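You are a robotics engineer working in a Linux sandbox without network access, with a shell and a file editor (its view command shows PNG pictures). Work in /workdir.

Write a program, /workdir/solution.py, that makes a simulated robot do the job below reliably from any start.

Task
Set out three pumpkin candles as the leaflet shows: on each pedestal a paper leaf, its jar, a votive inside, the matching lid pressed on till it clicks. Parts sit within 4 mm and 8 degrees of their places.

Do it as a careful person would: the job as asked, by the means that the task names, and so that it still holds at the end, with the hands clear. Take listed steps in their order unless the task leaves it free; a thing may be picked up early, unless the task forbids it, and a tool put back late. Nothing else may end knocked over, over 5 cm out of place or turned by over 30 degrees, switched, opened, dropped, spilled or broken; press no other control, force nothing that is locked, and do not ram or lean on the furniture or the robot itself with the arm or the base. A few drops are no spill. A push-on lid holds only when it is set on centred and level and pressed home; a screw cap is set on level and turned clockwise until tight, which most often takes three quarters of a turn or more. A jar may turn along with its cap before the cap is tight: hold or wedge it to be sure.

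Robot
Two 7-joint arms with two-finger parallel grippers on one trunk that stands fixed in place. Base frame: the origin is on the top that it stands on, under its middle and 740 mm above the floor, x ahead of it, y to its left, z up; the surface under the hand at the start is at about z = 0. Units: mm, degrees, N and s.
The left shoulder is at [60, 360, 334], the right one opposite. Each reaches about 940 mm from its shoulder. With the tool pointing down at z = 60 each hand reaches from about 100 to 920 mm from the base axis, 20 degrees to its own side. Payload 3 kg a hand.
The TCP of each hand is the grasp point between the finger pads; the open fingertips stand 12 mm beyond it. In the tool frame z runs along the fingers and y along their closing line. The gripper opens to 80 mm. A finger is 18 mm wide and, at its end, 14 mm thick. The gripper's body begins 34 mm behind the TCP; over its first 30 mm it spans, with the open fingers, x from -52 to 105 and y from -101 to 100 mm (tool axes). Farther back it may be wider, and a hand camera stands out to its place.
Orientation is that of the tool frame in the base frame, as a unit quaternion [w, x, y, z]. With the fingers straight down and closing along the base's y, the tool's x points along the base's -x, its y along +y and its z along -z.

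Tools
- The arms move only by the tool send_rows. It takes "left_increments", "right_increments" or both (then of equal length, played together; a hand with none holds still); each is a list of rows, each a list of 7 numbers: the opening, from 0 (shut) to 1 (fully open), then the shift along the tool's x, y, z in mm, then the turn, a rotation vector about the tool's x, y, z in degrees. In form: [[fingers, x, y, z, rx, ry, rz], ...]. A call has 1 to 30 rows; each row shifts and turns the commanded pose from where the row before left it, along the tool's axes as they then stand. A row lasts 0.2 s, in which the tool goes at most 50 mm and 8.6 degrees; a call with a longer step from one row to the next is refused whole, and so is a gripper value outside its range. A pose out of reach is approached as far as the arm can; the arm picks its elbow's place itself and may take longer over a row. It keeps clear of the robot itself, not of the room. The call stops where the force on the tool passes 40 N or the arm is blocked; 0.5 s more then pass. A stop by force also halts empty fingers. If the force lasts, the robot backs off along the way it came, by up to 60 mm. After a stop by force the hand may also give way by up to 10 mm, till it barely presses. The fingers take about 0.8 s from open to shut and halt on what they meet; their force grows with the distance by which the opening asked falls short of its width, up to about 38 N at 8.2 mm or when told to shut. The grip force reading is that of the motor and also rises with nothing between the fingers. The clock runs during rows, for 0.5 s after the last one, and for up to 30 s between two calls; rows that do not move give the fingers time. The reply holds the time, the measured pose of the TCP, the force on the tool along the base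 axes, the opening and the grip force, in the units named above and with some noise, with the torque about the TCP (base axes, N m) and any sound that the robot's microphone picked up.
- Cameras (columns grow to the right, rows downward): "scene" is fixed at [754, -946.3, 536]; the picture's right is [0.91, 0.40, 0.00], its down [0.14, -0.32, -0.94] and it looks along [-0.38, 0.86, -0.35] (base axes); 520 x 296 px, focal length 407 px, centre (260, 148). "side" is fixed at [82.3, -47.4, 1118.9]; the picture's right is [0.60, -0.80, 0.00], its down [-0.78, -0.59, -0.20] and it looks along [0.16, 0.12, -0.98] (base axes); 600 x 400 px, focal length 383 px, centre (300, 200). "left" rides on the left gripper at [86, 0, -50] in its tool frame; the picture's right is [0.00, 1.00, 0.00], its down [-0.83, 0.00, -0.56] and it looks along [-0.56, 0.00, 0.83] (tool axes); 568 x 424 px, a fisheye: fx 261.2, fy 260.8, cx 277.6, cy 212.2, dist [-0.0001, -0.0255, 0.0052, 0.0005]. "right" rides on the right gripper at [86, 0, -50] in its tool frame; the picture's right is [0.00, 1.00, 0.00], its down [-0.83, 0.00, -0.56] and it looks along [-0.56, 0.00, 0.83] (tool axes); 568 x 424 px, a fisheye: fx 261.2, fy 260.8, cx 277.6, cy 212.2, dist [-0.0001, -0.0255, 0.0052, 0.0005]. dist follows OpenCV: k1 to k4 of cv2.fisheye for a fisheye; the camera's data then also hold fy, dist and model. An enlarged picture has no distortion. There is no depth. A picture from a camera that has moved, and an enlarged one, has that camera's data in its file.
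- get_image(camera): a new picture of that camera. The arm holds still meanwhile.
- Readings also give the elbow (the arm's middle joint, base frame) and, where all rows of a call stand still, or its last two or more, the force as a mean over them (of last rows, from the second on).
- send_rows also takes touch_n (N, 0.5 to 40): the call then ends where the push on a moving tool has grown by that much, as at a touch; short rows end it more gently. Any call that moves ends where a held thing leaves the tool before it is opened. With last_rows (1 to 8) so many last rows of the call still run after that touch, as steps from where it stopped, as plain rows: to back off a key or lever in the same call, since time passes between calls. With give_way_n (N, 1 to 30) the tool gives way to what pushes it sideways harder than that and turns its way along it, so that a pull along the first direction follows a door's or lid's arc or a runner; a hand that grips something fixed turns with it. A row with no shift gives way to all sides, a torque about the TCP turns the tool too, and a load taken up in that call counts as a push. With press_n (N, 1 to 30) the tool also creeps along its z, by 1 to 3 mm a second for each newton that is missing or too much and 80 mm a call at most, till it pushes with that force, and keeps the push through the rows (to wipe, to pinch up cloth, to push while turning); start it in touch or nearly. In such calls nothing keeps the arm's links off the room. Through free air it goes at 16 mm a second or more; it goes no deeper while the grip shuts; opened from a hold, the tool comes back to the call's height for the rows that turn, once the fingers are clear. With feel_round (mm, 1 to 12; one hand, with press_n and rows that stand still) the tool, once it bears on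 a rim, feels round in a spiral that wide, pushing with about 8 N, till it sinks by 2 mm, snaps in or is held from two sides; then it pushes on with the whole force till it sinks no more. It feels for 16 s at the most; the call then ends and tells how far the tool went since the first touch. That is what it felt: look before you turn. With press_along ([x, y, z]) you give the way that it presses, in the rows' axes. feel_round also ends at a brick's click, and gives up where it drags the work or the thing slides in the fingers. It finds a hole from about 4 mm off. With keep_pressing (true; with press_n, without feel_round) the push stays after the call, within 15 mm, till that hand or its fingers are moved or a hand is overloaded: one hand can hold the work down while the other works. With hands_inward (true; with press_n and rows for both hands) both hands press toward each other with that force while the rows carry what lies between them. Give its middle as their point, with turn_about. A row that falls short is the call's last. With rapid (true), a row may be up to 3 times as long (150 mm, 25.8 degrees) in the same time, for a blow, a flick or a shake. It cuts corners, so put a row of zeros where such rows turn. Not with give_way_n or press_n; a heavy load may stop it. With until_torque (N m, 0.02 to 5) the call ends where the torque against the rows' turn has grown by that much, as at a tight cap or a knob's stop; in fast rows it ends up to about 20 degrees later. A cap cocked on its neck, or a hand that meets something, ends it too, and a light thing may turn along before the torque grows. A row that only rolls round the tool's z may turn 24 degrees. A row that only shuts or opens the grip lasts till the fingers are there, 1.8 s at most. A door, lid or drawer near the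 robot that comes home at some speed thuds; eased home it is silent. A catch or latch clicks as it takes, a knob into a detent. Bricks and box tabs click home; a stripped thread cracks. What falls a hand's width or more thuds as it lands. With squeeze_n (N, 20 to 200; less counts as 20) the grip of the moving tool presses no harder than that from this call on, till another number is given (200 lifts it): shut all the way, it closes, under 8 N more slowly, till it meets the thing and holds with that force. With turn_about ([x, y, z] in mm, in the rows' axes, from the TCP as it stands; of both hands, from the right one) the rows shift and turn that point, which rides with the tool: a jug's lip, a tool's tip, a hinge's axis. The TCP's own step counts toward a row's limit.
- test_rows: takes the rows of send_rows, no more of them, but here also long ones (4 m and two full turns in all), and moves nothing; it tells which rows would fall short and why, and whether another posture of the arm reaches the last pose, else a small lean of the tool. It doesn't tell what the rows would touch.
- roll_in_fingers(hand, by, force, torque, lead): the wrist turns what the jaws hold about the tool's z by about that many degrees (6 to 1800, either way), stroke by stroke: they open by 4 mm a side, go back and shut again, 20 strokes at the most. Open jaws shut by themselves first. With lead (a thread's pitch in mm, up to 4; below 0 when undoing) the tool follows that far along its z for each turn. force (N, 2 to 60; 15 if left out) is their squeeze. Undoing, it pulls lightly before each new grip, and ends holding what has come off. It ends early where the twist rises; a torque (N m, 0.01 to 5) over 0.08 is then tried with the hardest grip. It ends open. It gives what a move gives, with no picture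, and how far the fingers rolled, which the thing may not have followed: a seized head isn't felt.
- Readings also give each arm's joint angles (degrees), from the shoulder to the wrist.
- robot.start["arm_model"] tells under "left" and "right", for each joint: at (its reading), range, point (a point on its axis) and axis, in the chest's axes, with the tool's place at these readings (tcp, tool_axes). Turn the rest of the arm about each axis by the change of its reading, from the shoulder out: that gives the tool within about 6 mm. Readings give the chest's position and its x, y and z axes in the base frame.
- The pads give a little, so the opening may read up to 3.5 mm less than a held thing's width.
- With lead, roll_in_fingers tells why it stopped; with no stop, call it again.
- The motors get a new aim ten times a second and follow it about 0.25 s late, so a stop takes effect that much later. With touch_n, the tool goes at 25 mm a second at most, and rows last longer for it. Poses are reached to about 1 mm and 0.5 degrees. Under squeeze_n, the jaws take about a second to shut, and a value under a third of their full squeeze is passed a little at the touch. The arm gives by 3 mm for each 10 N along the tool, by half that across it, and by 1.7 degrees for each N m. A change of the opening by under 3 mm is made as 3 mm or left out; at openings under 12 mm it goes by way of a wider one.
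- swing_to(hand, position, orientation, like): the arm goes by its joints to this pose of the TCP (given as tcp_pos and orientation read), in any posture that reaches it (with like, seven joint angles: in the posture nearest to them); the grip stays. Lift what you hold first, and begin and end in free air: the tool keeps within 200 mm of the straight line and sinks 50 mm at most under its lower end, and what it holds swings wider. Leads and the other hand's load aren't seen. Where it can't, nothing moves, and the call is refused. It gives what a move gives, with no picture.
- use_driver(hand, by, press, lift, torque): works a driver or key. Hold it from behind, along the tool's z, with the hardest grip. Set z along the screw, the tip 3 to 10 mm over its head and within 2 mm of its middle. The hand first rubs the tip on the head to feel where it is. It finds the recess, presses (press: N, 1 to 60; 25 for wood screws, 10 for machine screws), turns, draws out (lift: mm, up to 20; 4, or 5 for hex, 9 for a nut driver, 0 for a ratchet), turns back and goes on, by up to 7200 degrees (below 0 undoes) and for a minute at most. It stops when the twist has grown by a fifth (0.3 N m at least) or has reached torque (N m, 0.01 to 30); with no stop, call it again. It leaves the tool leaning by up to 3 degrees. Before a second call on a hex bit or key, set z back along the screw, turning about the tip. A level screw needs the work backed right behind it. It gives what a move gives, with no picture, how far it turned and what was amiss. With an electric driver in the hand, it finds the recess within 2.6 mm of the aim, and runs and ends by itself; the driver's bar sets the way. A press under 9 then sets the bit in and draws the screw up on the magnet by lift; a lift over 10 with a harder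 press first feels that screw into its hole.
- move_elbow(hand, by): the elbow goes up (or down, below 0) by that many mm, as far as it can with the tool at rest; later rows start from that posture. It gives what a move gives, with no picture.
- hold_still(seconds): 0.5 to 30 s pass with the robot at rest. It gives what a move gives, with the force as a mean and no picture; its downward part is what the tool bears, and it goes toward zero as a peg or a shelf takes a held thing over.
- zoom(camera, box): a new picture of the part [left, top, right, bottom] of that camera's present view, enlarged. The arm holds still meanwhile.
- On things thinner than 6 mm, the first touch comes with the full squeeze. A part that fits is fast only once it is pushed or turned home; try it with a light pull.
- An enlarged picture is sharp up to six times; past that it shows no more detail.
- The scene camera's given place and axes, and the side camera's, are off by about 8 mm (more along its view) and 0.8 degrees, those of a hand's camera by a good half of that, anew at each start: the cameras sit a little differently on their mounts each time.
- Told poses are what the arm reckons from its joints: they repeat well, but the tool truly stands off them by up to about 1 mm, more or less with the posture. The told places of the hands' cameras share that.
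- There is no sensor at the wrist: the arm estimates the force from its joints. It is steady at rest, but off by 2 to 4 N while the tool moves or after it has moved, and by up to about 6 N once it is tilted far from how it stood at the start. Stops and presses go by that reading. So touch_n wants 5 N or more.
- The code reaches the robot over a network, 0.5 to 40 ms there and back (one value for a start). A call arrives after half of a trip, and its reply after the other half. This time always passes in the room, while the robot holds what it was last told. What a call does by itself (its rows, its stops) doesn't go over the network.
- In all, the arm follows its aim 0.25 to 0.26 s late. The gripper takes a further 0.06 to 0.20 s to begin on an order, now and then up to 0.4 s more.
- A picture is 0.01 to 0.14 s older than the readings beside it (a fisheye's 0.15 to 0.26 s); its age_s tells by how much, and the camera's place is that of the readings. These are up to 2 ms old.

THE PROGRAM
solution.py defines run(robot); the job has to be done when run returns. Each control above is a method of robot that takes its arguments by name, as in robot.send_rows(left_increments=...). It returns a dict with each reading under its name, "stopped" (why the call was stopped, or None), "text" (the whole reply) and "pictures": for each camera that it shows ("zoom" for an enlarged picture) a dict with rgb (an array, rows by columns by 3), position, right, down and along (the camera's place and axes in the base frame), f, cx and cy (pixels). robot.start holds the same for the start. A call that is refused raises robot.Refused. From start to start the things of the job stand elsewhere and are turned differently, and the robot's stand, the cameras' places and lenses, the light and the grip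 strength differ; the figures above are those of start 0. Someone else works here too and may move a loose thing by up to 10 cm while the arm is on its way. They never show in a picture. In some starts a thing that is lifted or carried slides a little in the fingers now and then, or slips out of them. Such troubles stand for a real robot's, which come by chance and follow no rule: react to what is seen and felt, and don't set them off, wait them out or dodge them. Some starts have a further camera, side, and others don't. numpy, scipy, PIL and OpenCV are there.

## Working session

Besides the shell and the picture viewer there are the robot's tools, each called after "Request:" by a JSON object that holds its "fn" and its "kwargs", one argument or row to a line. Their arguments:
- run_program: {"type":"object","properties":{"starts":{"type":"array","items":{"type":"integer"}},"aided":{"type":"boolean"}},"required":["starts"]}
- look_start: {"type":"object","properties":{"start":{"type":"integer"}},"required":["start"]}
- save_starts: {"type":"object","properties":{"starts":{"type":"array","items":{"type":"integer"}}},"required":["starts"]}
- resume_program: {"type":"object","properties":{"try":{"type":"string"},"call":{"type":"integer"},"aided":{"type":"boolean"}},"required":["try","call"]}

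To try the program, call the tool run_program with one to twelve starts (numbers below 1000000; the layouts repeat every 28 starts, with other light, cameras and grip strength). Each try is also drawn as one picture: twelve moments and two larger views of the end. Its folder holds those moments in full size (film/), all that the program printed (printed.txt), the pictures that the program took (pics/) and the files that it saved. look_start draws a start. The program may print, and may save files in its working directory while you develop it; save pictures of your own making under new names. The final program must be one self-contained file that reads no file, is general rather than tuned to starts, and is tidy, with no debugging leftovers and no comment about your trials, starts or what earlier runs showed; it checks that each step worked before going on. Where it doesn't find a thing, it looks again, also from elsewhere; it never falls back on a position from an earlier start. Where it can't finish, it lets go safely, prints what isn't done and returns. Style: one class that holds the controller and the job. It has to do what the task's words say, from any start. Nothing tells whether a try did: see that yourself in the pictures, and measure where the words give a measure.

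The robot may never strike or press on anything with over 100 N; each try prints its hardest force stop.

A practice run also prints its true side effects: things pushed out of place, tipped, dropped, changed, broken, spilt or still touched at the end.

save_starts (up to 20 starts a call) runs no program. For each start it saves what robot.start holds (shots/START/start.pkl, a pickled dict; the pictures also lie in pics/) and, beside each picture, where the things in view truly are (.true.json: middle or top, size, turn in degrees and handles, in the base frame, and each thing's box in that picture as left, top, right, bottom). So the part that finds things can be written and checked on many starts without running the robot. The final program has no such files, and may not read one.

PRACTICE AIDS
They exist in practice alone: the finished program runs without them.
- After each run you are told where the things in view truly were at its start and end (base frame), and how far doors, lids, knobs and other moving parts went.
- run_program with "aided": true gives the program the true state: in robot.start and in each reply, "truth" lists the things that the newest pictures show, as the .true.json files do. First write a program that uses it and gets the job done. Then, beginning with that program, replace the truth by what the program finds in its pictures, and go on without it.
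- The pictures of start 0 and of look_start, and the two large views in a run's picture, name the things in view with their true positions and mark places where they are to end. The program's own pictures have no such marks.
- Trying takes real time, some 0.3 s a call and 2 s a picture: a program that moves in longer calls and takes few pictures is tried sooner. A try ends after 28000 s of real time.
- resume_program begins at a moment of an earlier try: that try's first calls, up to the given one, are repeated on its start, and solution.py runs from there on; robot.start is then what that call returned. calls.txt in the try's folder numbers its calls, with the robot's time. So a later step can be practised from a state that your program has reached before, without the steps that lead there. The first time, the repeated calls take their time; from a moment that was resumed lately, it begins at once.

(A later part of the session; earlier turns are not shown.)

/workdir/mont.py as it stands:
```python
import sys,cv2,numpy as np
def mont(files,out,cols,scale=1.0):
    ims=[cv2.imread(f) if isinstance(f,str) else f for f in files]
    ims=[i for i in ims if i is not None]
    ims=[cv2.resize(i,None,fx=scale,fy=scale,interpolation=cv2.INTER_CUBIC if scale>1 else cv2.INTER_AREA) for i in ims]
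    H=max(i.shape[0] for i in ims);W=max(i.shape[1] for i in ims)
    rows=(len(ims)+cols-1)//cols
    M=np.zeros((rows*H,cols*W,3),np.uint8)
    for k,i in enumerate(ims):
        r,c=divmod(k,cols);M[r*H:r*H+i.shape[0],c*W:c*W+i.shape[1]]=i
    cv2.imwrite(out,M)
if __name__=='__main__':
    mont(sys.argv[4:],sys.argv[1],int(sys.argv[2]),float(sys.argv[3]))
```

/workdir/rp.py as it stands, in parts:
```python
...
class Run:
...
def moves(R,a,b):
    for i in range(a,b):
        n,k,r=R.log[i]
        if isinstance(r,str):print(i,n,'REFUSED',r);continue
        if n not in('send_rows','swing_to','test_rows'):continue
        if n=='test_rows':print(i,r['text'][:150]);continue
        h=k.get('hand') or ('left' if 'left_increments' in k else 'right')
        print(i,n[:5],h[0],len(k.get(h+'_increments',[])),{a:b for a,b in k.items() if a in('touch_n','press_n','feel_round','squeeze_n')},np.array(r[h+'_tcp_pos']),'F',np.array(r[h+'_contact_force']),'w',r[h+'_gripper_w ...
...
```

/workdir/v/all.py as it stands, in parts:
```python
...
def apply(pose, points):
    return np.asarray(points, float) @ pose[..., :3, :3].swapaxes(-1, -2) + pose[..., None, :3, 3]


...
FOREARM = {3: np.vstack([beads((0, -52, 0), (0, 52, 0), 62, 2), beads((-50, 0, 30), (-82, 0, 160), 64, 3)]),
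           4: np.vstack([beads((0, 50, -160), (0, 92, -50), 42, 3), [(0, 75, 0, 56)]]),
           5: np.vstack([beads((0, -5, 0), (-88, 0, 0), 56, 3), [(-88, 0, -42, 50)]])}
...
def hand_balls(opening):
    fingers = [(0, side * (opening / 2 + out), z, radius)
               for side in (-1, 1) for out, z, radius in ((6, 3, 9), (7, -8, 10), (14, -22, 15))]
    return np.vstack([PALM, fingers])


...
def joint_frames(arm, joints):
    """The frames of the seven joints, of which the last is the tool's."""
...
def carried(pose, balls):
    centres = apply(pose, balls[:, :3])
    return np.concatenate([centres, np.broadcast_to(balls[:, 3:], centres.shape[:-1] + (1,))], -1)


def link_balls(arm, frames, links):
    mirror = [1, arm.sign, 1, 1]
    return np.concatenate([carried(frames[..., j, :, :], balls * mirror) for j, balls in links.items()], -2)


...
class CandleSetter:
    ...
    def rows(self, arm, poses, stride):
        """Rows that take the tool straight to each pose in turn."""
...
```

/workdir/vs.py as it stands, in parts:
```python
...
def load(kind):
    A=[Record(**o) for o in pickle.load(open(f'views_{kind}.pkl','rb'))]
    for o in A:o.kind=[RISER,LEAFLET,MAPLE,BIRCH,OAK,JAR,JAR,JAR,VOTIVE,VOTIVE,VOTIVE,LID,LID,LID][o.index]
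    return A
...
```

```bash
cd /workdir && cat src/b_vision.py && cat dev_tail.py lib.py
```

```text
# ---------------------------------------------------------------- vision

# Colours as (log red/green, log green/blue), less those of the table top.
PALETTE = [('wood', 0.0, 0.0), ('wood', 0.05, 0.08), ('pale', -0.11, -0.14), ('pale', -0.16, -0.28),
           ('blue', -0.42, -0.48), ('green', -0.25, 0.39), ('red', 0.62, -0.12),
           ('orange', 0.26, 0.34), ('orange', 0.48, 0.45), ('orange', 0.33, 0.08)]
COLOURS = ('red', 'green', 'blue', 'orange', 'pale')
CONTRAST = np.array([2.5, 2.0, 1.0], np.float32)    # what two chromas and brightness count at an edge
CHANCE = 0.35                                       # the share of a wrong outline that meets some edge
STANDING, LOOSE = (10, 10, 0.3, 0.3, 0.3, 20), (20, 20, 6, 10, 10, 20)    # how far a fit may take a thing
FLOORS = (0, 16)                                    # the heights of the table and of the leaf rest
TOP = lattice(range(-60, 840, 4), range(-900, 1000, 4), [0]).reshape(225, -1, 3)    # a grid on the table


def make_view(picture, mount=np.eye(4), table=None):
    """A picture with its camera, which sits off its told place by the mount."""
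    told = shift(*picture['position'])
    axes = np.column_stack([picture['right'], picture['down'], picture['along']])
    told[:3, :3] = Rotation.from_matrix(axes).as_matrix()
    red, green, blue = cv2.split(np.log(picture['rgb'].astype(np.float32) + 8))
    return Record(told=told, pose=told @ mount, table=table, shape=red.shape,
                  f=np.array([picture['f'], picture.get('fy', picture['f'])]),
                  centre=np.array([picture['cx'], picture['cy']]) - 0.5,
                  dist=picture['dist'] if picture.get('model') == 'fisheye' else None,
                  pixels=np.dstack([red - green, green - blue, (red + green + blue) / 3]),
                  open=np.ones(red.shape, np.float32))


def project(camera, points):
    seen = (np.asarray(points, float) - camera.pose[:3, 3]) @ camera.pose[:3, :3]
    if camera.dist is None:
        return camera.centre + camera.f * seen[..., :2] / np.maximum(seen[..., 2:], 1)
    angle = np.arctan2(size(seen[..., :2]), seen[..., 2])[..., None]
    bent = angle * np.polyval([*camera.dist[::-1], 1], np.minimum(angle, 1.3) ** 2)
    return camera.centre + camera.f * unit(seen[..., :2]) * bent


def sample(camera, image, points):
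    """What the image holds where a 2-d array of points shows; zero outside it."""
    return cv2.remap(image, project(camera, points).astype(np.float32), None, cv2.INTER_LINEAR)


def blurred(image, pixels):
    return cv2.GaussianBlur(image.astype(np.float32), (0, 0), pixels)


def grown(mask, pixels):
    return cv2.dilate(mask, cv2.getStructuringElement(cv2.MORPH_ELLIPSE, (2 * pixels + 1,) * 2))


def aimed(view, target, radius, scale):
    """A virtual camera at the view's place that looks at a target with scale mm to the pixel."""
    ray = target - view.pose[:3, 3]
    down = unit(np.cross(ray, view.pose[:3, 0]))
    pose = view.pose.copy()
    pose[:3, :3] = np.column_stack([np.cross(down, unit(ray)), down, unit(ray)])
    half = int(radius / scale)
    return Record(pose=pose, f=size(ray) / scale, centre=half, dist=None, shape=(2 * half + 1,) * 2,
                  depth=size(ray), scale=scale)


def screen(camera):
    """The points, at its target's depth, that the pixels of a virtual camera show."""
    rows, columns = camera.shape
    flat = (lattice(range(rows), range(columns))[:, ::-1] - camera.centre) / camera.f
    return apply(camera.pose, np.column_stack([flat, np.ones(len(flat))]) * camera.depth).reshape(rows, columns, 3)


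def polygon(camera, piece, pose):
    """The corners of a piece's outline as (x, y, z, column, row), clockwise in the picture.
    A flat piece is taken as it is listed, any other as convex."""
    points = apply(pose, piece)
    pixels = np.clip(project(camera, points), -2e4, 2e4).astype(np.float32)
    order = cv2.convexHull(pixels, returnPoints=False)[:, 0] if np.ptp(piece[:, 2]) else np.arange(len(piece))
    if cv2.contourArea(pixels[order], oriented=True) < 0:
        order = order[::-1]
    return np.hstack([points, pixels])[order]


def filled(camera, polygons):
    mask = np.zeros(camera.shape, np.uint8)
    for corner_list in polygons:
        cv2.fillPoly(mask, [np.round(corner_list[:, 3:] * 16).astype(np.int32)], 1, shift=4)
    return mask


def hide(view, pieces, pose, degrees):
    """Marks what these pieces cover, and a margin of so many degrees, as not to be used."""
    ahead = [piece[unit(apply(inv(view.pose) @ pose, piece))[:, 2] > 0.15] for piece in pieces]
    mask = filled(view, [polygon(view, piece, pose) for piece in ahead if len(piece) > 2])
    view.open[grown(mask, int(np.radians(degrees) * view.f[0]) + 1) > 0] = 0


def middle_of(kind, pose):
    return apply(pose, [kind.middle])[0]


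def contour(camera, kind, pose, gap):
    """Points along the visible edges of a thing, about gap pixels apart, with outward normals."""
    from_above = (camera.pose[:3, 3] - pose[:3, 3]) @ pose[:3, 2] > kind.middle[2]
    cover, found = np.zeros(camera.shape, np.uint8), []
    for layer in kind.layers if from_above else kind.layers[::-1]:
        outlines = [polygon(camera, piece, pose) for piece in layer]
        starts = np.vstack(outlines)
        sides = np.vstack([np.roll(outline, -1, 0) for outline in outlines]) - starts
        ends = np.cumsum(size(sides[:, 3:]))
        along = np.arange(gap / 2, ends[-1], gap)
        side = np.searchsorted(ends, along)
        spots = starts[side] + sides[side] * (1 - (ends[side] - along) / size(sides[side, 3:]))[:, None]
        normals = unit(sides[side, 3:])[:, ::-1] * [1, -1]
        mask = filled(camera, outlines)
        u, v = np.clip(np.round(spots[:, 3:] + 1.7 * normals), 0, camera.shape[0] - 1).astype(int).T
        free = (mask[v, u] == 0) & (grown(cover, 2)[v, u] == 0)
        stress = kind.stress if layer is kind.layers[0] else 1
        marks = np.tile([gap * camera.scale * stress, layer is kind.layers[-1]], (len(spots), 1))
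        found.append(np.hstack([spots, normals, marks])[free])
        cover |= mask
    found = np.vstack(found)
    return Record(points=found[:, :3], pixels=found[:, 3:5], normals=found[:, 5:7],
                  lengths=found[:, 7], outer=found[:, 8], cover=cover)


def table_colour(view):
    """The chroma of the table top, from a view over it."""
    chroma = sample(view, blurred(view.pixels, 1), TOP[40:165, 140:350])[..., :2].reshape(-1, 2)
    warm = np.median(chroma[chroma.sum(1) >= np.median(chroma.sum(1))], 0)
    return np.median(chroma[size(chroma - warm) < 0.1], 0)


def colour_map(view, colour):
    """How much each pixel of a view has the colour, from 0 to 1.  The wood's own colour is
    followed across the picture, as the light's sheen pales it."""
    chroma = cv2.resize(view.pixels[..., :2], None, fx=0.5, fy=0.5, interpolation=cv2.INTER_AREA) - view.table
    coarse, sheen, width = chroma[::4, ::4], 0, view.f[0] / 60
    for _ in range(5):
        wood = size(coarse - sheen) < 0.07
        sheen = blurred(coarse * wood[..., None], width) / (blurred(wood, width)[..., None] + 0.02)
    plain = chroma - cv2.resize(sheen, chroma.shape[1::-1])
    misses = [size((plain if name == 'wood' else chroma) - tone) for name, *tone in PALETTE]
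    wanted = np.array([name == colour for name, *_ in PALETTE], np.float32)
    return cv2.resize(wanted[np.argmin(misses, 0)], view.shape[::-1])


def colour_of(view, kind, pose):
    """The colour of a thing in a view.  Pale counts little, as any glaze shows it in its sheen."""
    cover = filled(view, [polygon(view, piece, pose) for piece in sum(kind.layers, [])]) * view.open
    return max(COLOURS, key=lambda colour: (colour_map(view, colour) * cover).sum() * (0.4 if colour == 'pale' else 1))


def blobs(view, colour, region):
    """Where patches of a colour and of a part's size lie in a region of the table, the clearest first."""
    grid = TOP + [0, 0, 20]
    patch = sample(view, colour_map(view, colour) * view.open, grid)
    peak = blurred(patch, 3 if colour == 'pale' else 6) - 1.6 * blurred(patch, 16)
    found = (peak >= grown(peak, 9)) & (peak > 0.1) & region
    return grid[found][np.argsort(-peak[found])]


def locate(views, kind, poses):
    """Of many poses, that at which a large pale thing covers most pale and is most fringed by wood."""
    score = np.zeros(len(poses))
    for view in views:
        pale = blurred((colour_map(view, 'pale') - 0.5) * view.open, 2)
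        for first in range(0, len(poses), 20000):
            batch = slice(first, first + 20000)
            score[batch] += sample(view, pale, apply(poses[batch], kind.inside)).mean(1)
            score[batch] -= sample(view, pale, apply(poses[batch], kind.fringe)).mean(1)
    return poses[score.argmax()]


def match(view, hue, kind, guesses, slack):
    """Slides each guessed pose level across the picture by up to slack mm, to where its edges
    and its colour agree best.  Returns the poses, the best first."""
    middle = apply(guesses, [kind.middle])[:, 0].mean(0)
    camera = aimed(view, middle, kind.reach * 1.4 + slack, kind.grain)
    stamp = aimed(view, middle, kind.reach * 1.4, kind.grain)
    points = screen(camera)
    blur = max(0.6, 0.5 * size(project(view, points[camera.centre, camera.centre + 1]) - project(view, middle)))
    usable = sample(view, view.open, points) > 0.99
    tint = ((sample(view, blurred(hue, blur), points) - 0.4) * usable).astype(np.float32)
    pixels = sample(view, blurred(view.pixels, blur), points) * CONTRAST
    across, down = (cv2.Sobel(pixels, -1, *order, scale=1 / 8) for order in ((1, 0), (0, 1)))
    inner = grown((~usable).astype(np.uint8), 2) == 0
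    edges = []
    for angle in np.arange(8) * np.pi / 8:
        strength = size(across * np.cos(angle) + down * np.sin(angle))
        squarely = (strength ** 2 / ((across ** 2 + down ** 2).sum(-1) + 1e-9)) ** 4
        edges.append(blurred(inner * (squarely * strength / (strength + 0.04) - 0.15), 0.8))
    span = camera.shape[0] - stamp.shape[0] + 1
    scores, poses = [], []
    for guess in guesses:
        line = contour(stamp, kind, guess, 3)
        stencil = (2.0 * line.cover - grown(line.cover, 4)) * kind.trust * kind.grain ** 2 * 4 / kind.reach
        score = cv2.matchTemplate(tint, stencil.astype(np.float32), cv2.TM_CCORR)
        sectors = np.round(np.arctan2(line.normals[:, 1], line.normals[:, 0]) * 8 / np.pi).astype(int) % 8
        spots = np.clip(np.round(line.pixels), 0, stamp.shape[0] - 1).astype(int)
        for (u, v), sector, length in zip(spots, sectors, line.lengths):
            score += length * edges[sector][v:v + span, u:u + span]
        row, col = np.unravel_index(score.argmax(), score.shape)
        ray = points[row + stamp.centre, col + stamp.centre] - view.pose[:3, 3]
        slide = view.pose[:3, 3] + ray * (middle[2] - view.pose[2, 3]) / ray[2] - middle
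        scores.append(score[row, col])
        poses.append(shift(*slide) @ guess)
    return np.array(poses)[np.argsort(scores)[::-1]]


def edge_offsets(view, hue, kind, pose, reach):
    """Searches the picture for the edges of a thing, up to reach mm to either side of where the
    pose puts them."""
    camera = aimed(view, middle_of(kind, pose), kind.reach * 1.8, kind.reach / 100)
    line = contour(camera, kind, pose, 4)
    rays = unit(line.points - view.pose[:3, 3])
    tangents = unit(np.cross(rays, line.normals @ camera.pose[:3, :2].T))
    normals = np.cross(tangents, rays)
    pixel = 1 / np.median(size(project(view, line.points + normals) - project(view, line.points)))
    blur = max(1.1 * pixel, reach / 12)
    steps = np.linspace(-1, 1, 61) * (reach + 2 * blur)
    spacing = steps[1] - steps[0]
    across = line.points[:, None] + steps[:, None] * normals[:, None]
    profile = sum(sample(view, view.pixels, across + side * blur * tangents[:, None]) for side in (-1.5, 0, 1.5)) / 3
    slope = size(gaussian_filter1d(profile * CONTRAST, blur / spacing, axis=1, order=1)) * blur / spacing
    fade = -gaussian_filter1d(sample(view, hue, across), 7, axis=1, order=1, mode='nearest') * 7 / 0.4
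    usable = sample(view, view.open, across) > 0.99
    usable = gaussian_filter1d(usable.astype(float), blur / spacing, axis=1) > 0.995
    peaks = (slope >= np.roll(slope, 1, 1)) & (slope >= np.roll(slope, -1, 1)) & usable & (np.abs(steps) <= reach)
    merit = peaks * np.sqrt(slope) * np.exp(-0.5 * (steps / reach) ** 2)
    merit *= 1 + 2 * kind.trust * line.outer[:, None] * np.clip(fade, 0, 1)
    rows, best = np.arange(len(merit)), np.clip(merit.argmax(1), 1, len(steps) - 2)
    before, top, after = (slope[rows, best + k] for k in (-1, 0, 1))
    between = np.clip(0.5 * (before - after) / np.minimum(before - 2 * top + after, -1e-9), -1, 1)
    return Record(points=line.points, normals=normals, offsets=steps[best] + spacing * between, pixel=pixel,
                  lengths=line.lengths * usable[:, len(steps) // 2], whole=line.lengths.sum(),
                  sure=np.minimum(top / 0.03, 1) ** 2 * (merit.max(1) > 0))


def fit(views, hues, kind, pose, spread, reaches, frame=np.eye(4), mount_spread=(0,) * 6, anchors=()):
    """Fits a thing's pose to the edges in the views; spread tells how far it may stray along and
    about the axes of frame.  The camera's mount is fitted too if it is given room, also to the
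    anchors: (view, hue, kind, pose) of what has a known place.  Tells which share of the edges was
    shown, the quality (the share of those that agree) and the evidence (the length of edge that
    agrees beyond chance)."""
    room = np.maximum(np.concatenate([spread, mount_spread]), 1e-4)
    axes, strayed, mount = frame[:3, :3], np.zeros(12), inv(views[0].told) @ views[0].pose
    for reach in reaches:
        found, slopes = [], []
        for view, hue, seen, where in [*((view, hue, kind, pose) for view, hue in zip(views, hues)), *anchors]:
            if any(mount_spread):
                view = Record(**{**vars(view), 'pose': view.told @ mount})
            edges = edge_offsets(view, hue, seen, where, reach)
            lever = np.radians(np.cross(edges.points - pose[:3, 3], edges.normals))
            swing = np.radians(np.cross(edges.points - view.pose[:3, 3], edges.normals))
            own, eye = axes * (seen is kind), view.pose[:3, :3]
            slopes.append(np.hstack([edges.normals @ own, lever @ own, -edges.normals @ eye, -swing @ eye]))
            found.append(np.column_stack([edges.offsets, edges.lengths, edges.lengths / edges.whole, edges.sure,
                                          np.full(len(lever), 0.25 + edges.pixel)]))
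        slope = np.vstack(slopes)
        offsets, lengths, weights, sure, noise = np.vstack(found).T
        step = np.zeros(12)
        for share in (0.6, 0.4, 0.25, 0.2):
            scale = np.maximum(share * reach, noise)
            pull = 40 * weights * sure / (scale ** 2 * (1 + ((offsets - slope @ step) / scale) ** 2) ** 2)
            step = np.linalg.solve(slope.T * pull @ slope + np.diag(room ** -2),
                                   slope.T @ (pull * offsets) - strayed / room ** 2)
        strayed += step
        pose = nudged(pose, np.concatenate([axes @ step[:3], axes @ step[3:6]]))
        mount = mount @ nudged(np.eye(4), step[6:])
    agree = sure * np.exp(-((offsets - slope @ step) / noise) ** 2)
    return Record(kind=kind, pose=pose, mount=mount, shown=weights.sum() / len(views),
                  quality=agree @ weights / (weights.sum() + 1e-3), evidence=(agree - CHANCE) @ lengths)


def stem_side(view, hue, pose):
    """A lid's dome is the same at ten turns: the one at which its stem's edges agree best, the
    stem covers most of what is not coloured like the dome, and its cap most gold."""
    camera = aimed(view, middle_of(LID, pose), LID.reach * 1.2, 0.4)
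    pixels, usable = (sample(view, image, screen(camera)) for image in (view.pixels, view.open))
    stem, dome = LID.layers

    def mask(pieces, turn):
        return usable * filled(camera, [polygon(camera, piece, turn) for piece in pieces])

    cover = mask(dome, pose) > 0
    if not cover.any():
        return pose
    unlike = (pixels - np.median(pixels[cover], 0)) * CONTRAST
    glint = blurred(unlike[..., 2] > 0.3, 1.5) > 0.1
    odd = (np.minimum(size(unlike), 1.0) - 0.45) * cover * ~glint
    gold = np.clip(1.5 - size((pixels[..., :2] - view.table - (0.13, 0.38)) / (0.16, 0.28)), 0, 1) - 0.3

    def merit(turn):
        coloured = (odd * mask(stem, turn) + gold * mask(stem[-1:], turn)).sum() * camera.scale ** 2
        return coloured + fit([view], [hue], LID, turn, STANDING, (1.5, 1)).evidence

    return max(pose @ JAR.turns, key=merit)


def recognise(view, kind, colour, guesses, slack, level=False):
    """The best fit of a thing that lies within slack mm of one of the guessed poses.  A leaf is
    held to the guess's height and slope only if it is known to be level; else it is laid flat on
    the table or on the leaf rest where that fits as well."""
    def refine(pose, flat=level):
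        standing = flat or (kind.name != 'leaf' and tilt(pose) < 5)
        return fit([view], [hue], kind, pose, STANDING if standing else LOOSE, kind.reaches)

    hue = colour_map(view, colour)
    best = max(map(refine, match(view, hue, kind, guesses, slack)[:4]), key=lambda found: found.evidence)
    if kind is LID:
        return refine(stem_side(view, hue, best.pose))
    for height in FLOORS if kind.name == 'leaf' else ():
        if abs(best.pose[2, 3] - height) < 5 and tilt(best.pose) < 4:
            flat = refine(shift(*best.pose[:2, 3], height) @ spin(Z, heading(best.pose)), True)
            return flat if flat.quality > best.quality - 0.1 else best
    return best


def table_edge(view):
    """The y at which the table ends on the left."""
    wood = sample(view, colour_map(view, 'wood'), TOP[55:180]).mean(0)
    return TOP[0, np.argmax(np.cumsum(wood - 0.3)), 1]




import pickle, time, traceback, copy
class Tap:
    def __init__(s, robot):
        s.robot, s.start, s.Refused = robot, robot.start, robot.Refused; s.log = []; s.keep('start', {}, robot.start)
    def keep(s, name, k, r):
        s.log.append((name, k, {**r, 'pictures': {c: {a: b for a, b in p.items() if a != 'rgb'} for c, p in r.get('pictures', {}).items()}} if isinstance(r, dict) else str(r)))
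    def __getattr__(s, name):
        def call(**k):
            try: r = getattr(s.robot, name)(**k)
            except s.Refused as e: s.keep(name, k, e); raise
            s.keep(name, k, r); return r
        return call
EVENTS = []
def snap(c):
    T = [c.riser, c.leaflet] + c.parts
    ix = lambda t: next((i for i, o in enumerate(T) if o is t), None)
    return copy.deepcopy(dict(n=len(c.robot.log), cpu=time.process_time(), wall=c.wall, active=c.active.name,
        things=[{k: v for k, v in vars(t).items() if k not in ('kind', 'pedestal', 'shunned')} for t in T],
        arms=[{**{k: v for k, v in vars(a).items() if k not in ('lens', 'load')}, 'load': ix(a.load)} for a in c.arms]))
def traced(name):
    f = getattr(CandleSetter, name)
    def g(c, *a, **k):
        T = [c.riser, c.leaflet] + c.parts
        def enc(x):
            for i, o in enumerate(T):
                if o is x: return ('T', i)
            for i, o in enumerate(c.arms):
                if o is x: return ('A', i)
            return copy.deepcopy(x) if isinstance(x, (np.ndarray, int, float, str)) else None
        e = dict(name=name, args=[enc(x) for x in a], kw={n: enc(x) for n, x in k.items()}, before=snap(c)); EVENTS.append(e)
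        try: r = f(c, *a, **k); e['result'] = enc(r); return r
        except RuntimeError as x: e['error'] = str(x); raise
        finally: e['after'] = snap(c)
    setattr(CandleSetter, name, g)
for _n in ('find_at', 'measure_grip', 'measure_support', 'calibrate', 'scan', 'find_fixtures', 'advance', 'pick', 'place', 'descend', 'press', 'plan', 'see_riser', 'seek', 'drag', 'judge', 'inspect', 'nudge', 'check'):
    if hasattr(CandleSetter, _n): traced(_n)
def run(robot):
    tap = Tap(robot)
    try:
        CandleSetter(tap).run()
        if 'truth' in robot.start:
            for cam in ('scene', 'left', 'right'): tap.get_image(camera=cam)
    except Exception: print(traceback.format_exc()[-900:])
    finally: pickle.dump((tap.log, EVENTS), open('log.pkl', 'wb'))
import time,sys,glob,pickle,json
SRC=''.join(open(f'/workdir/src/{n}.py').read() for n in('a_head','b_vision','c_things','d_arm','e_job'))
exec(compile(SRC,'/workdir/v/all.py','exec'));open('/workdir/v/all.py','w').write(SRC)
np.set_printoptions(suppress=True,precision=1,linewidth=200)
from mont import mont
def kind_of(n):
    col={'white':'pale','votive':'pale','grey':'pale','candle':'pale'}.get(n.split()[0],n.split()[0]);w=n.split()[-1]
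    if w=='rest':return None,None
    return {'jar':JAR,'lid':LID,'candle':VOTIVE,'riser':RISER,'leaflet':LEAFLET}.get(w) or {'red':MAPLE,'orange':OAK,'green':BIRCH}[col],col
def draw(rgb,v,kind,pose,im=None,col=(0,255,0)):
    im=rgb[:,:,::-1].copy() if im is None else im;cam=aimed(v,apply(pose,[kind.middle])[0],kind.reach*1.8,kind.reach/100)
    for u in np.clip(project(v,contour(cam,kind,pose,5).points),-1e3,2e3):cv2.circle(im,(int(u[0]*16),int(u[1]*16)),14,col,-1,shift=4)
    return im
```

View /workdir/runs/027_start188/film.png

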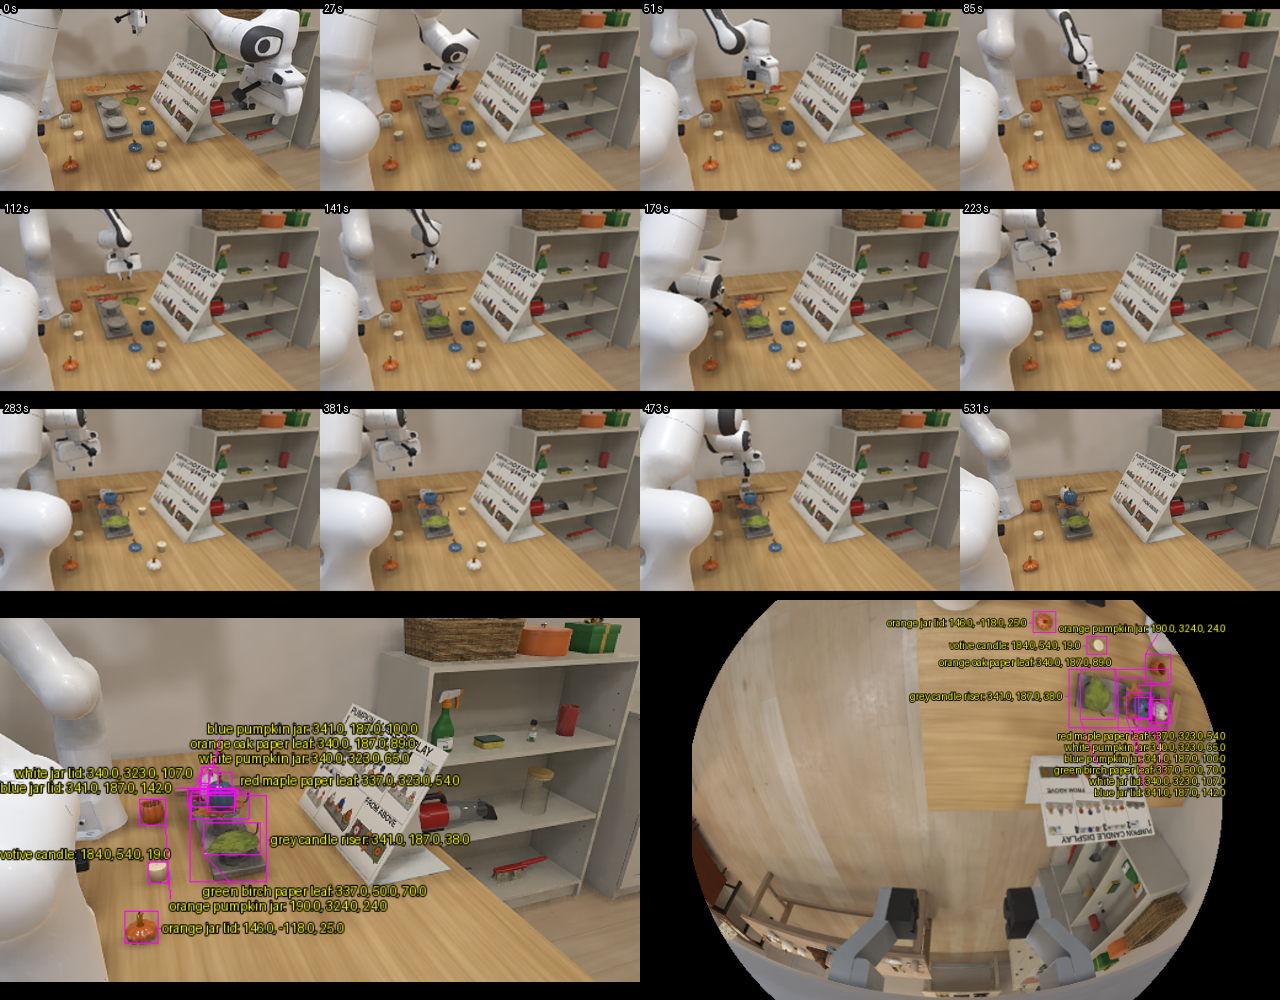

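```bash
cd /workdir && cat > t_self3.py <<'E'
from rp import *
D=pickle.load(open('self.pkl','rb'));rows=[]
for e in D:
    fr=joint_frames(e['arm'],e['q']);B=link_balls(e['arm'],fr,FOREARM)
    x,y,z,rad=np.moveaxis(B,-1,0)
    sh=e['sh'][e['arm'].name=='left']
    fb=np.hypot(x-sh[0,3],y-sh[1,3]);fb=np.hypot(fb,np.maximum(z-334,0))-rad
    j=e['bad'] if e['bad'] is not None else fb.min(1).argmin();b=fb[j].argmin()
    if fb[j].min()<115:rows.append((fb[j].min(),e['bad'] is None,f"{e['d'][5:]} {e['i']} {e['arm'].name[0]} ball {b} z {z[j,b]:.0f} az {np.degrees(np.arctan2(np.abs(y[j,b])-360,x[j,b]-60)):.0f} tcp {e['W'][j,:3,3].round()} q {e['q'][j].round()}"))
for r in sorted(rows):print(round(r[0]),r[1],r[2])
E
python t_self3.py | head -40
```

```text
87 True 017_start122 162 l ball 8 z 265 az -30 tcp [ 191. -345.   35.] q [  58.   61.   24.   74.    2.   56. -111.]
87 True 013_start66 162 l ball 8 z 265 az -30 tcp [ 193. -345.   35.] q [  57.   61.   24.   74.    1.   56. -110.]
95 True 015_start43 233 r ball 8 z 322 az -26 tcp [252. 311.  92.] q [ 84.  50. -17.  80.  29.  63.  43.]
101 True 017_start135 73 l ball 8 z 342 az -42 tcp [ 253. -343.  136.] q [  51.   50.   32.   80.  -29.   58. -100.]
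101 True 013_start79 79 l ball 8 z 345 az -42 tcp [ 252. -341.  138.] q [  51.   50.   32.   80.  -28.   58. -101.]
102 True 013_start79 98 l ball 8 z 344 az -43 tcp [ 250. -340.  137.] q [ 50.  50.  34.  81. -30.  59. -99.]
104 True 013_start79 113 l ball 8 z 344 az -42 tcp [ 251. -341.  137.] q [ 48.  51.  36.  80. -32.  59. -99.]
107 True 013_start75 416 r ball 8 z 310 az -31 tcp [261. 366.  98.] q [ 49.  61.  37.  70. -31.  59. -64.]
113 True 015_start32 427 l ball 8 z 263 az -42 tcp [ 241. -271.   33.] q [63. 50. 11. 87. -2. 56. 30.]
113 True 017_start32 255 l ball 8 z 263 az -41 tcp [ 242. -271.   34.] q [62. 50. 12. 87. -2. 56. 31.]
114 True 013_start79 257 l ball 8 z 340 az -27 tcp [ 306. -351.  133.] q [ 62.  51.  13.  72. -12.  59. -62.]
115 True 013_start75 294 r ball 8 z 285 az -23 tcp [261. 367.  64.] q [57. 61. 23. 68. -6. 55. 87.]
```

```bash
cd /workdir && cat > t_self4.py <<'E'
from rp import *
D=pickle.load(open('self.pkl','rb'))
for e in D:
    if ('188' in e['d'] and e['bad'] is not None) or (e['d'][5:],e['i']) in[('027_start200',67),('017_start32',69),('017_start122',162),('026_start174',216)]:
        print(e['d'],e['i'],e['bad'],e['text'][:300],len(e['W']))
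        j=e['bad'] or len(e['W'])-1
        fr=joint_frames(e['arm'],e['q']);print(e['q'][j].round(),fr[j,:,:3,3].round().tolist());print(e['W'][j,:3].round(2).tolist())
        H=carried(e['W'][j],hand_balls(e['w']))
        d=np.hypot(H[:,0]-60,np.abs(H[:,1])-360)-H[:,3]
        print([(int(k),int(d[k]),int(H[k,2])) for k in np.argsort(d)[:10]])
        for nm_,p in dict(a=(0,100,-50),b=(0,-100,-50),c=(0,0,-110),d=(-50,0,-60),e=(0,0,-207),f=(0,50,-70),g=(0,-50,-70)).items():
            P=apply(e['W'][j],[p])[0];print('   ',p,round(np.hypot(P[0]-60,abs(P[1])-360)),round(P[2]),end='')
        print()
E
python t_self4.py; python - <<'E'
import os;os.chdir('/workdir')
from rp import *
R=Run('027_start188');moves(R,150,166);print(R.log[158][2]['left_joint angles'] if 'left_joint angles' in R.log[158][2] else '',R.log[157][2].get('left_tcp_pos'))
E
```

```text
runs/017_start122 162 None every row is in reach 5
[  58.   61.   24.   74.    2.   56. -111.] [[60.0, 360.0, 334.0], [60.0, 360.0, 334.0], [60.0, 360.0, 334.0], [199.0, 78.0, 423.0], [248.0, -264.0, 237.0], [248.0, -264.0, 237.0], [191.0, -345.0, 35.0]]
[[0.91, -0.02, -0.41, 190.98], [-0.02, -1.0, 0.01, -344.65], [-0.41, 0.0, -0.91, 34.8]]
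[(30, 98, 166), (21, 103, 104), (22, 112, 124), (4, 121, 86), (5, 122, 86), (35, 123, 32), (3, 124, 86), (36, 126, 42), (6, 127, 86), (19, 129, 103)]
    (0, 100, -50) 172 80    (0, -100, -50) 192 80    (0, 0, -110) 176 135    (-50, 0, -60) 111 110    (0, 0, -207) 216 224    (0, 50, -70) 162 99    (0, -50, -70) 173 99
runs/017_start32 69 None every row is in reach 5
[ 33.  82.  68.  75. -60.  76. -58.] [[60.0, -360.0, 334.0], [60.0, -360.0, 334.0], [60.0, -360.0, 334.0], [284.0, -122.0, 345.0], [270.0, 255.0, 237.0], [270.0, 255.0, 237.0], [205.0, 311.0, 29.0]]
[[0.91, -0.35, -0.24, 204.53], [-0.39, -0.91, -0.15, 310.98], [-0.16, 0.22, -0.96, 28.99]]
[(30, 91, 153), (21, 108, 92), (22, 113, 113), (27, 128, 149), (4, 129, 82), (5, 130, 88), (3, 132, 77), (19, 132, 108), (18, 133, 101), (6, 135, 93)]
    (0, 100, -50) 180 99    (0, -100, -50) 197 55    (0, 0, -110) 174 135    (-50, 0, -60) 115 95    (0, 0, -207) 194 228    (0, 50, -70) 167 107    (0, -50, -70) 179 85
runs/026_start174 216 None every row is in reach 6
[ 46.  50.  31. 106. -32.  22. -21.] [[60.0, 360.0, 334.0], [60.0, 360.0, 334.0], [60.0, 360.0, 334.0], [229.0, 124.0, 484.0], [223.0, -159.0, 212.0], [223.0, -159.0, 212.0], [195.0, -292.0, 33.0]]
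[[0.41, 0.91, -0.11, 195.02], [0.87, -0.42, -0.23, -292.47], [-0.26, -0.0, -0.97, 33.05]]
[(0, 100, 85), (30, 102, 163), (1, 105, 85), (16, 106, 105), (2, 113, 85), (21, 116, 100), (17, 116, 105), (34, 118, 54), (22, 120, 121), (32, 121, 30)]
    (0, 100, -50) 234 81    (0, -100, -50) 131 81    (0, 0, -110) 174 139    (-50, 0, -60) 127 104    (0, 0, -207) 196 233    (0, 50, -70) 198 101    (0, -50, -70) 143 101
runs/027_start188 159 3 right hand would fall short: row 4 (row 4: the arm would meet the robot's body; short by 5.0 mm and 0.0 degrees; no clear posture reaches the last pose from here; it does with the tool turned by [-11.0, 8.0, 6.0] degrees about the base axes) 6
[ 31.  63.  52.  96. -37.  36. -55.] [[60.0, -360.0, 334.0], [60.0, -360.0, 334.0], [60.0, -360.0, 334.0], [288.0, -147.0, 430.0], [255.0, 191.0, 233.0], [255.0, 191.0, 233.0], [190.0, 324.0, 64.0]]
[[0.75, -0.57, -0.33, 189.53], [-0.52, -0.82, 0.23, 324.43], [-0.41, -0.0, -0.91, 64.37]]
[(30, 100, 196), (21, 106, 133), (22, 114, 153), (35, 116, 61), (5, 117, 116), (6, 118, 116), (36, 120, 71), (4, 120, 116), (37, 121, 84), (7, 122, 116)]
    (0, 100, -50) 157 110    (0, -100, -50) 206 110    (0, 0, -110) 177 165    (-50, 0, -60) 114 139    (0, 0, -207) 215 254    (0, 50, -70) 155 128    (0, -50, -70) 182 128
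runs/027_start188 164 3 right hand would fall short: row 4 (row 4: the arm would meet the robot's body; short by 7.0 mm and 0.0 degrees; no clear posture reaches the last pose from here; it does with the tool turned by [-9.0, 10.0, 6.0] degrees about the base axes) 6
[ 35.  58.  45. 100. -33.  27. -42.] [[60.0, -360.0, 334.0], [60.0, -360.0, 334.0], [60.0, -360.0, 334.0], [271.0, -141.0, 454.0], [241.0, 178.0, 227.0], [241.0, 178.0, 227.0], [189.0, 325.0, 64.0]]
[[0.61, -0.75, -0.27, 189.31], [-0.68, -0.66, 0.3, 324.7], [-0.41, 0.0, -0.91, 64.13]]
[(30, 101, 196), (7, 103, 116), (6, 103, 116), (35, 105, 61), (21, 107, 133), (37, 107, 84), (5, 108, 116), (36, 108, 71), (20, 109, 132), (22, 114, 153)]
    (0, 100, -50) 135 110    (0, -100, -50) 218 109    (0, 0, -110) 173 165    (-50, 0, -60) 117 139    (0, 0, -207) 210 253    (0, 50, -70) 143 128    (0, -50, -70) 187 128
runs/027_start200 67 None every row is in reach 6
[ 28.  79.  66.  87. -69.  63. -52.] [[60.0, -360.0, 334.0], [60.0, -360.0, 334.0], [60.0, -360.0, 334.0], [306.0, -146.0, 359.0], [260.0, 221.0, 227.0], [260.0, 221.0, 227.0], [206.0, 312.0, 29.0]]
[[0.92, -0.37, -0.15, 205.95], [-0.37, -0.93, 0.03, 311.73], [-0.15, 0.03, -0.99, 28.56]]
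[(30, 85, 155), (21, 107, 93), (22, 110, 114), (27, 124, 152), (4, 129, 81), (3, 131, 80), (5, 132, 81), (18, 132, 102), (26, 132, 204), (19, 133, 103)]
    (0, 100, -50) 184 81    (0, -100, -50) 195 75    (0, 0, -110) 170 137    (-50, 0, -60) 113 95    (0, 0, -207) 185 233    (0, 50, -70) 169 99    (0, -50, -70) 175 96
154 send_ r 1 {} [318.3 309.9 219.3] F [ 1.2 -0.9 -0.9] w 79.5  
155 swing r 0 {} [317.9 309.7 269.5] F [ 0.5 -0.2  0.3] w 79.5  
156 swing r 0 {} [210.5 310.9 119.5] F [ 0.8  0.  -2.9] w 79.5  
159 right hand would fall short: row 4 (row 4: the arm would meet the robot's body; short by 5.0 mm and 0.0 degrees; no clear posture reaches the last pos
160 send_ r 1 {} [210.5 310.8 119.3] F [ 0.4  0.  -3. ] w 79.5  
161 swing r 0 {} [206.2 306.5 119. ] F [ 0.8 -1.1 -1.4] w 79.5  
164 right hand would fall short: row 4 (row 4: the arm would meet the robot's body; short by 7.0 mm and 0.0 degrees; no clear posture reaches the last pos
165 swing r 0 {} [289.3 189.9 271.5] F [ 0.1 -1.7 -0.3] w 79.5  
 [347.9, 359.9, 669.7]
```

```bash
cd /workdir && cat > t_self5.py <<'E'
from rp import *
D=pickle.load(open('self.pkl','rb'))
for e in D:
    if e['bad'] is not None:print(e['d'][5:],e['i'],len(e['W']),e['text'][:260].replace('the arm would meet the robot\'s body','MEET'))
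R=Run('027_start188')
for i in(157,162):
    r=R.log[i][2];print(R.log[i][0],r['left_joint angles'],r['right_joint angles'],r['right_elbow'])
print(R.log[159][1])
E
python t_self5.py
```

```text
013_start66 120 5 right hand would fall short: row 5 (row 5: MEET; short by 15.0 mm and 0.0 degrees; no clear posture reaches the last pose from here; it does with the tool turned by [1.0, 12.0, 8.0] degrees about the base axes)
013_start75 209 5 left hand would fall short: row 3, 5 (row 3: MEET; short by 10.0 mm and 0.0 degrees; no clear posture reaches the last pose from here; it does with the tool turned by [-7.0, -13.0, -1.0] degrees about the base axes)
013_start75 214 5 left hand would fall short: row 3 (row 3: MEET; short by 11.0 mm and 0.0 degrees; no clear posture reaches the last pose from here; it does with the tool turned by [-7.0, -13.0, -1.0] degrees about the base axes)
013_start75 467 5 right hand would fall short: row 4, 5 (row 4: MEET; short by 12.0 mm and 0.0 degrees; no clear posture reaches the last pose from here; it does with the tool turned by [13.0, 5.0, 5.0] degrees about the base axes)
013_start79 159 5 right hand would fall short: row 3, 4, 5 (row 3: MEET; short by 5.0 mm and 0.0 degrees; no clear posture reaches the last pose from here; it does with the tool turned by [8.0, 12.0, 3.0] degrees about the base axes)
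013_start79 180 5 right hand would fall short: row 3, 4, 5 (row 3: MEET; short by 6.0 mm and 0.0 degrees; no clear posture reaches the last pose from here; it does with the tool turned by [13.0, 8.0, 0.0] degrees about the base axes)
014_start103 146 5 left hand would fall short: row 3 (row 3: MEET; short by 13.0 mm and 0.0 degrees; no clear posture reaches the last pose from here; it does with the tool turned by [-7.0, -13.0, -1.0] degrees about the base axes)
014_start103 462 5 right hand would fall short: row 4, 5 (row 4: MEET; short by 12.0 mm and 0.0 degrees; no clear posture reaches the last pose from here; it does with the tool turned by [13.0, 5.0, 5.0] degrees about the base axes)
014_start106 206 5 right hand would fall short: row 4, 5 (row 4: MEET; short by 12.0 mm and 0.0 degrees; no clear posture reaches the last pose from here; it does with the tool turned by [11.0, 10.0, 0.0] degrees about the base axes)
014_start99 208 6 right hand would fall short: row 5, 6 (row 5: MEET; short by 12.0 mm and 0.0 degrees; no clear posture reaches the last pose from here; it does with the tool turned by [12.0, 8.0, 5.0] degrees about the base axes)
015_start43 173 5 right hand would fall short: row 4, 5 (row 4: MEET; short by 12.0 mm and 0.0 degrees; no clear posture reaches the last pose from here; it does with the tool turned by [12.0, 8.0, 5.0] degrees about the base axes)
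015_start47 155 5 left hand would fall short: row 3, 5 (row 3: MEET; short by 11.0 mm and 0.0 degrees; no clear posture reaches the last pose from here; it does with the tool turned by [-7.0, -13.0, -1.0] degrees about the base axes)
015_start47 250 6 right hand would fall short: row 5, 6 (row 5: MEET; short by 13.0 mm and 0.0 degrees; no clear posture reaches the last pose from here; it does with the tool turned by [13.0, 4.0, 5.0] degrees about the base axes)
015_start50 208 5 right hand would fall short: row 4, 5 (row 4: MEET; short by 12.0 mm and 0.0 degrees; no clear posture reaches the last pose from here; it does with the tool turned by [10.0, 11.0, 0.0] degrees about the base axes)
017_start122 121 5 right hand would fall short: row 5 (row 5: MEET; short by 15.0 mm and 0.0 degrees; no clear posture reaches the last pose from here; it does with the tool turned by [1.0, 12.0, 8.0] degrees about the base axes)
017_start131 150 6 left hand would fall short: row 4 (row 4: MEET; short by 12.0 mm and 0.0 degrees; no clear posture reaches the last pose from here; it does with the tool turned by [-10.0, -6.0, -9.0] degrees about the base axes)
017_start131 268 5 right hand would fall short: row 4, 5 (row 4: MEET; short by 12.0 mm and 0.0 degrees; no clear posture reaches the last pose from here; it does with the tool turned by [13.0, 5.0, 5.0] degrees about the base axes)
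017_start135 118 5 right hand would fall short: row 2, 3, 4, 5 (row 2: MEET; short by 11.0 mm and 0.0 degrees; no clear posture reaches the last pose from here; it does with the tool turned by [13.0, 8.0, 0.0] degrees about the base axes)
017_start135 123 6 right hand would fall short: row 4 (row 4: MEET; short by 7.0 mm and 0.0 degrees; no clear posture reaches the last pose from here; it does with the tool turned by [8.0, 12.0, 3.0] degrees about the base axes)
017_start135 147 5 right hand would fall short: row 4, 5 (row 4: MEET; short by 15.0 mm and 0.0 degrees; no clear posture reaches the last pose from here; it does with the tool turned by [13.0, 7.0, 0.0] degrees about the base axes)
017_start47 171 6 left hand would fall short: row 4 (row 4: MEET; short by 11.0 mm and 0.0 degrees; no clear posture reaches the last pose from here; it does with the tool turned by [-7.0, -13.0, -1.0] degrees about the base axes)
017_start47 265 6 right hand would fall short: row 5, 6 (row 5: MEET; short by 13.0 mm and 0.0 degrees; no clear posture reaches the last pose from here; it does with the tool turned by [13.0, 4.0, 5.0] degrees about the base axes)
025_start150 126 5 right hand would fall short: row 5 (row 5: MEET; short by 7.0 mm and 0.0 degrees; no clear posture reaches the last pose from here)
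025_start150 136 6 left hand would fall short: row 4, 6 (row 4: MEET; short by 4.0 mm and 0.0 degrees; no clear posture reaches the last pose from here)
025_start150 143 5 left hand would fall short: row 3 (row 3: MEET; short by 7.0 mm and 0.0 degrees; no clear posture reaches the last pose from here)
025_start150 153 6 right hand would fall short: row 4, 6 (row 4: MEET; short by 8.0 mm and 0.0 degrees; no clear posture reaches the last pose from here)
025_start150 159 6 right hand would fall short: row 6 (row 6: MEET; short by 15.0 mm and 0.0 degrees; no clear posture reaches the last pose from here; it does with the tool turned by [5.0, 14.0, 4.0] degrees about the base axes)
025_start150 179 5 right hand would fall short: row 3, 5 (row 3: MEET; short by 4.0 mm and 0.0 degrees; no clear posture reaches the last pose from here; it does with the tool turned by [15.0, 1.0, -4.0] degrees about the base axes)
025_start150 188 5 right hand would fall short: row 5 (row 5: MEET; short by 12.0 mm and 0.0 degrees; no clear posture reaches the last pose from here; it does with the tool turned by [9.0, 8.0, 9.0] degrees about the base axes)
025_start159 182 5 left hand would fall short: row 3 (row 3: MEET; short by 11.0 mm and 0.0 degrees; no clear posture reaches the last pose from here; it does with the tool turned by [-7.0, -13.0, -1.0] degrees about the base axes)
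025_start159 298 5 right hand would fall short: row 4, 5 (row 4: MEET; short by 13.0 mm and 0.0 degrees; no clear posture reaches the last pose from here; it does with the tool turned by [13.0, 4.0, 5.0] degrees about the base axes)
025_start162 220 5 right hand would fall short: row 4, 5 (row 4: MEET; short by 13.0 mm and 0.0 degrees; no clear posture reaches the last pose from here; it does with the tool turned by [10.0, 11.0, 0.0] degrees about the base axes)
025_start163 145 5 left hand would fall short: row 4, 5 (row 4: MEET; short by 10.0 mm and 0.0 degrees; no clear posture reaches the last pose from here; it does with the tool turned by [9.0, 10.0, 8.0] degrees about the base axes)
025_start163 154 6 right hand would fall short: row 5, 6 (row 5: MEET; short by 11.0 mm and 0.0 degrees; no clear posture reaches the last pose from here; it does with the tool turned by [5.0, 12.0, 7.0] degrees about the base axes)
025_start163 163 5 right hand would fall short: row 4, 5 (row 4: MEET; short by 11.0 mm and 0.0 degrees; no clear posture reaches the last pose from here; it does with the tool turned by [1.0, 11.0, 11.0] degrees about the base axes)
027_start188 159 6 right hand would fall short: row 4 (row 4: MEET; short by 5.0 mm and 0.0 degrees; no clear posture reaches the last pose from here; it does with the tool turned by [-11.0, 8.0, 6.0] degrees about the base axes)
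027_start188 164 6 right hand would fall short: row 4 (row 4: MEET; short by 7.0 mm and 0.0 degrees; no clear posture reaches the last pose from here; it does with the tool turned by [-9.0, 10.0, 6.0] degrees about the base axes)
hold_still [1.0, -34.8, -0.5, 99.9, -0.2, 115.1, 0.4] [25.0, 58.4, 56.9, 99.1, -34.0, 41.4, -58.0] [296.0, -174.0, 461.0]
hold_still [1.0, -34.8, -0.5, 99.9, -0.2, 115.1, 0.4] [27.7, 51.9, 51.2, 105.0, -30.5, 31.0, -45.3] [277.8, -173.1, 488.1]
{'right_increments': [[1.0, -0.15518295939100563, 0.051918030195308884, 15.089196877334203, 0.12957625326219124, -0.003512456498452583, 0.2897174751811852], [1.0, -0.15390715707425565, 0.08682411893457169, 15.08904946625431, 0.12957625326219122, -0.003512456498452583, 0.2897174751811851], [1.0, -0.15245488080214187, 0.12172288763347833, 15.08882303838317, 0.12957625326219122, -0.0035124564984525823, 0.2897174751811851], [1.0, -0.1508261751401464, 0.15661326536603629, 15.08851760066909, 0.12957625326219122, -0.003512456498452583, 0.2897174751811852], [1.0, 6.103041312082562, 0.006619039313992501, 13.702293345689705, 0.0, 0.0, 0.0], [1.0, 6.103041312082562, 0.006619039313992501, 13.702293345689705, 0.0, 0.0, 0.0]]}
```

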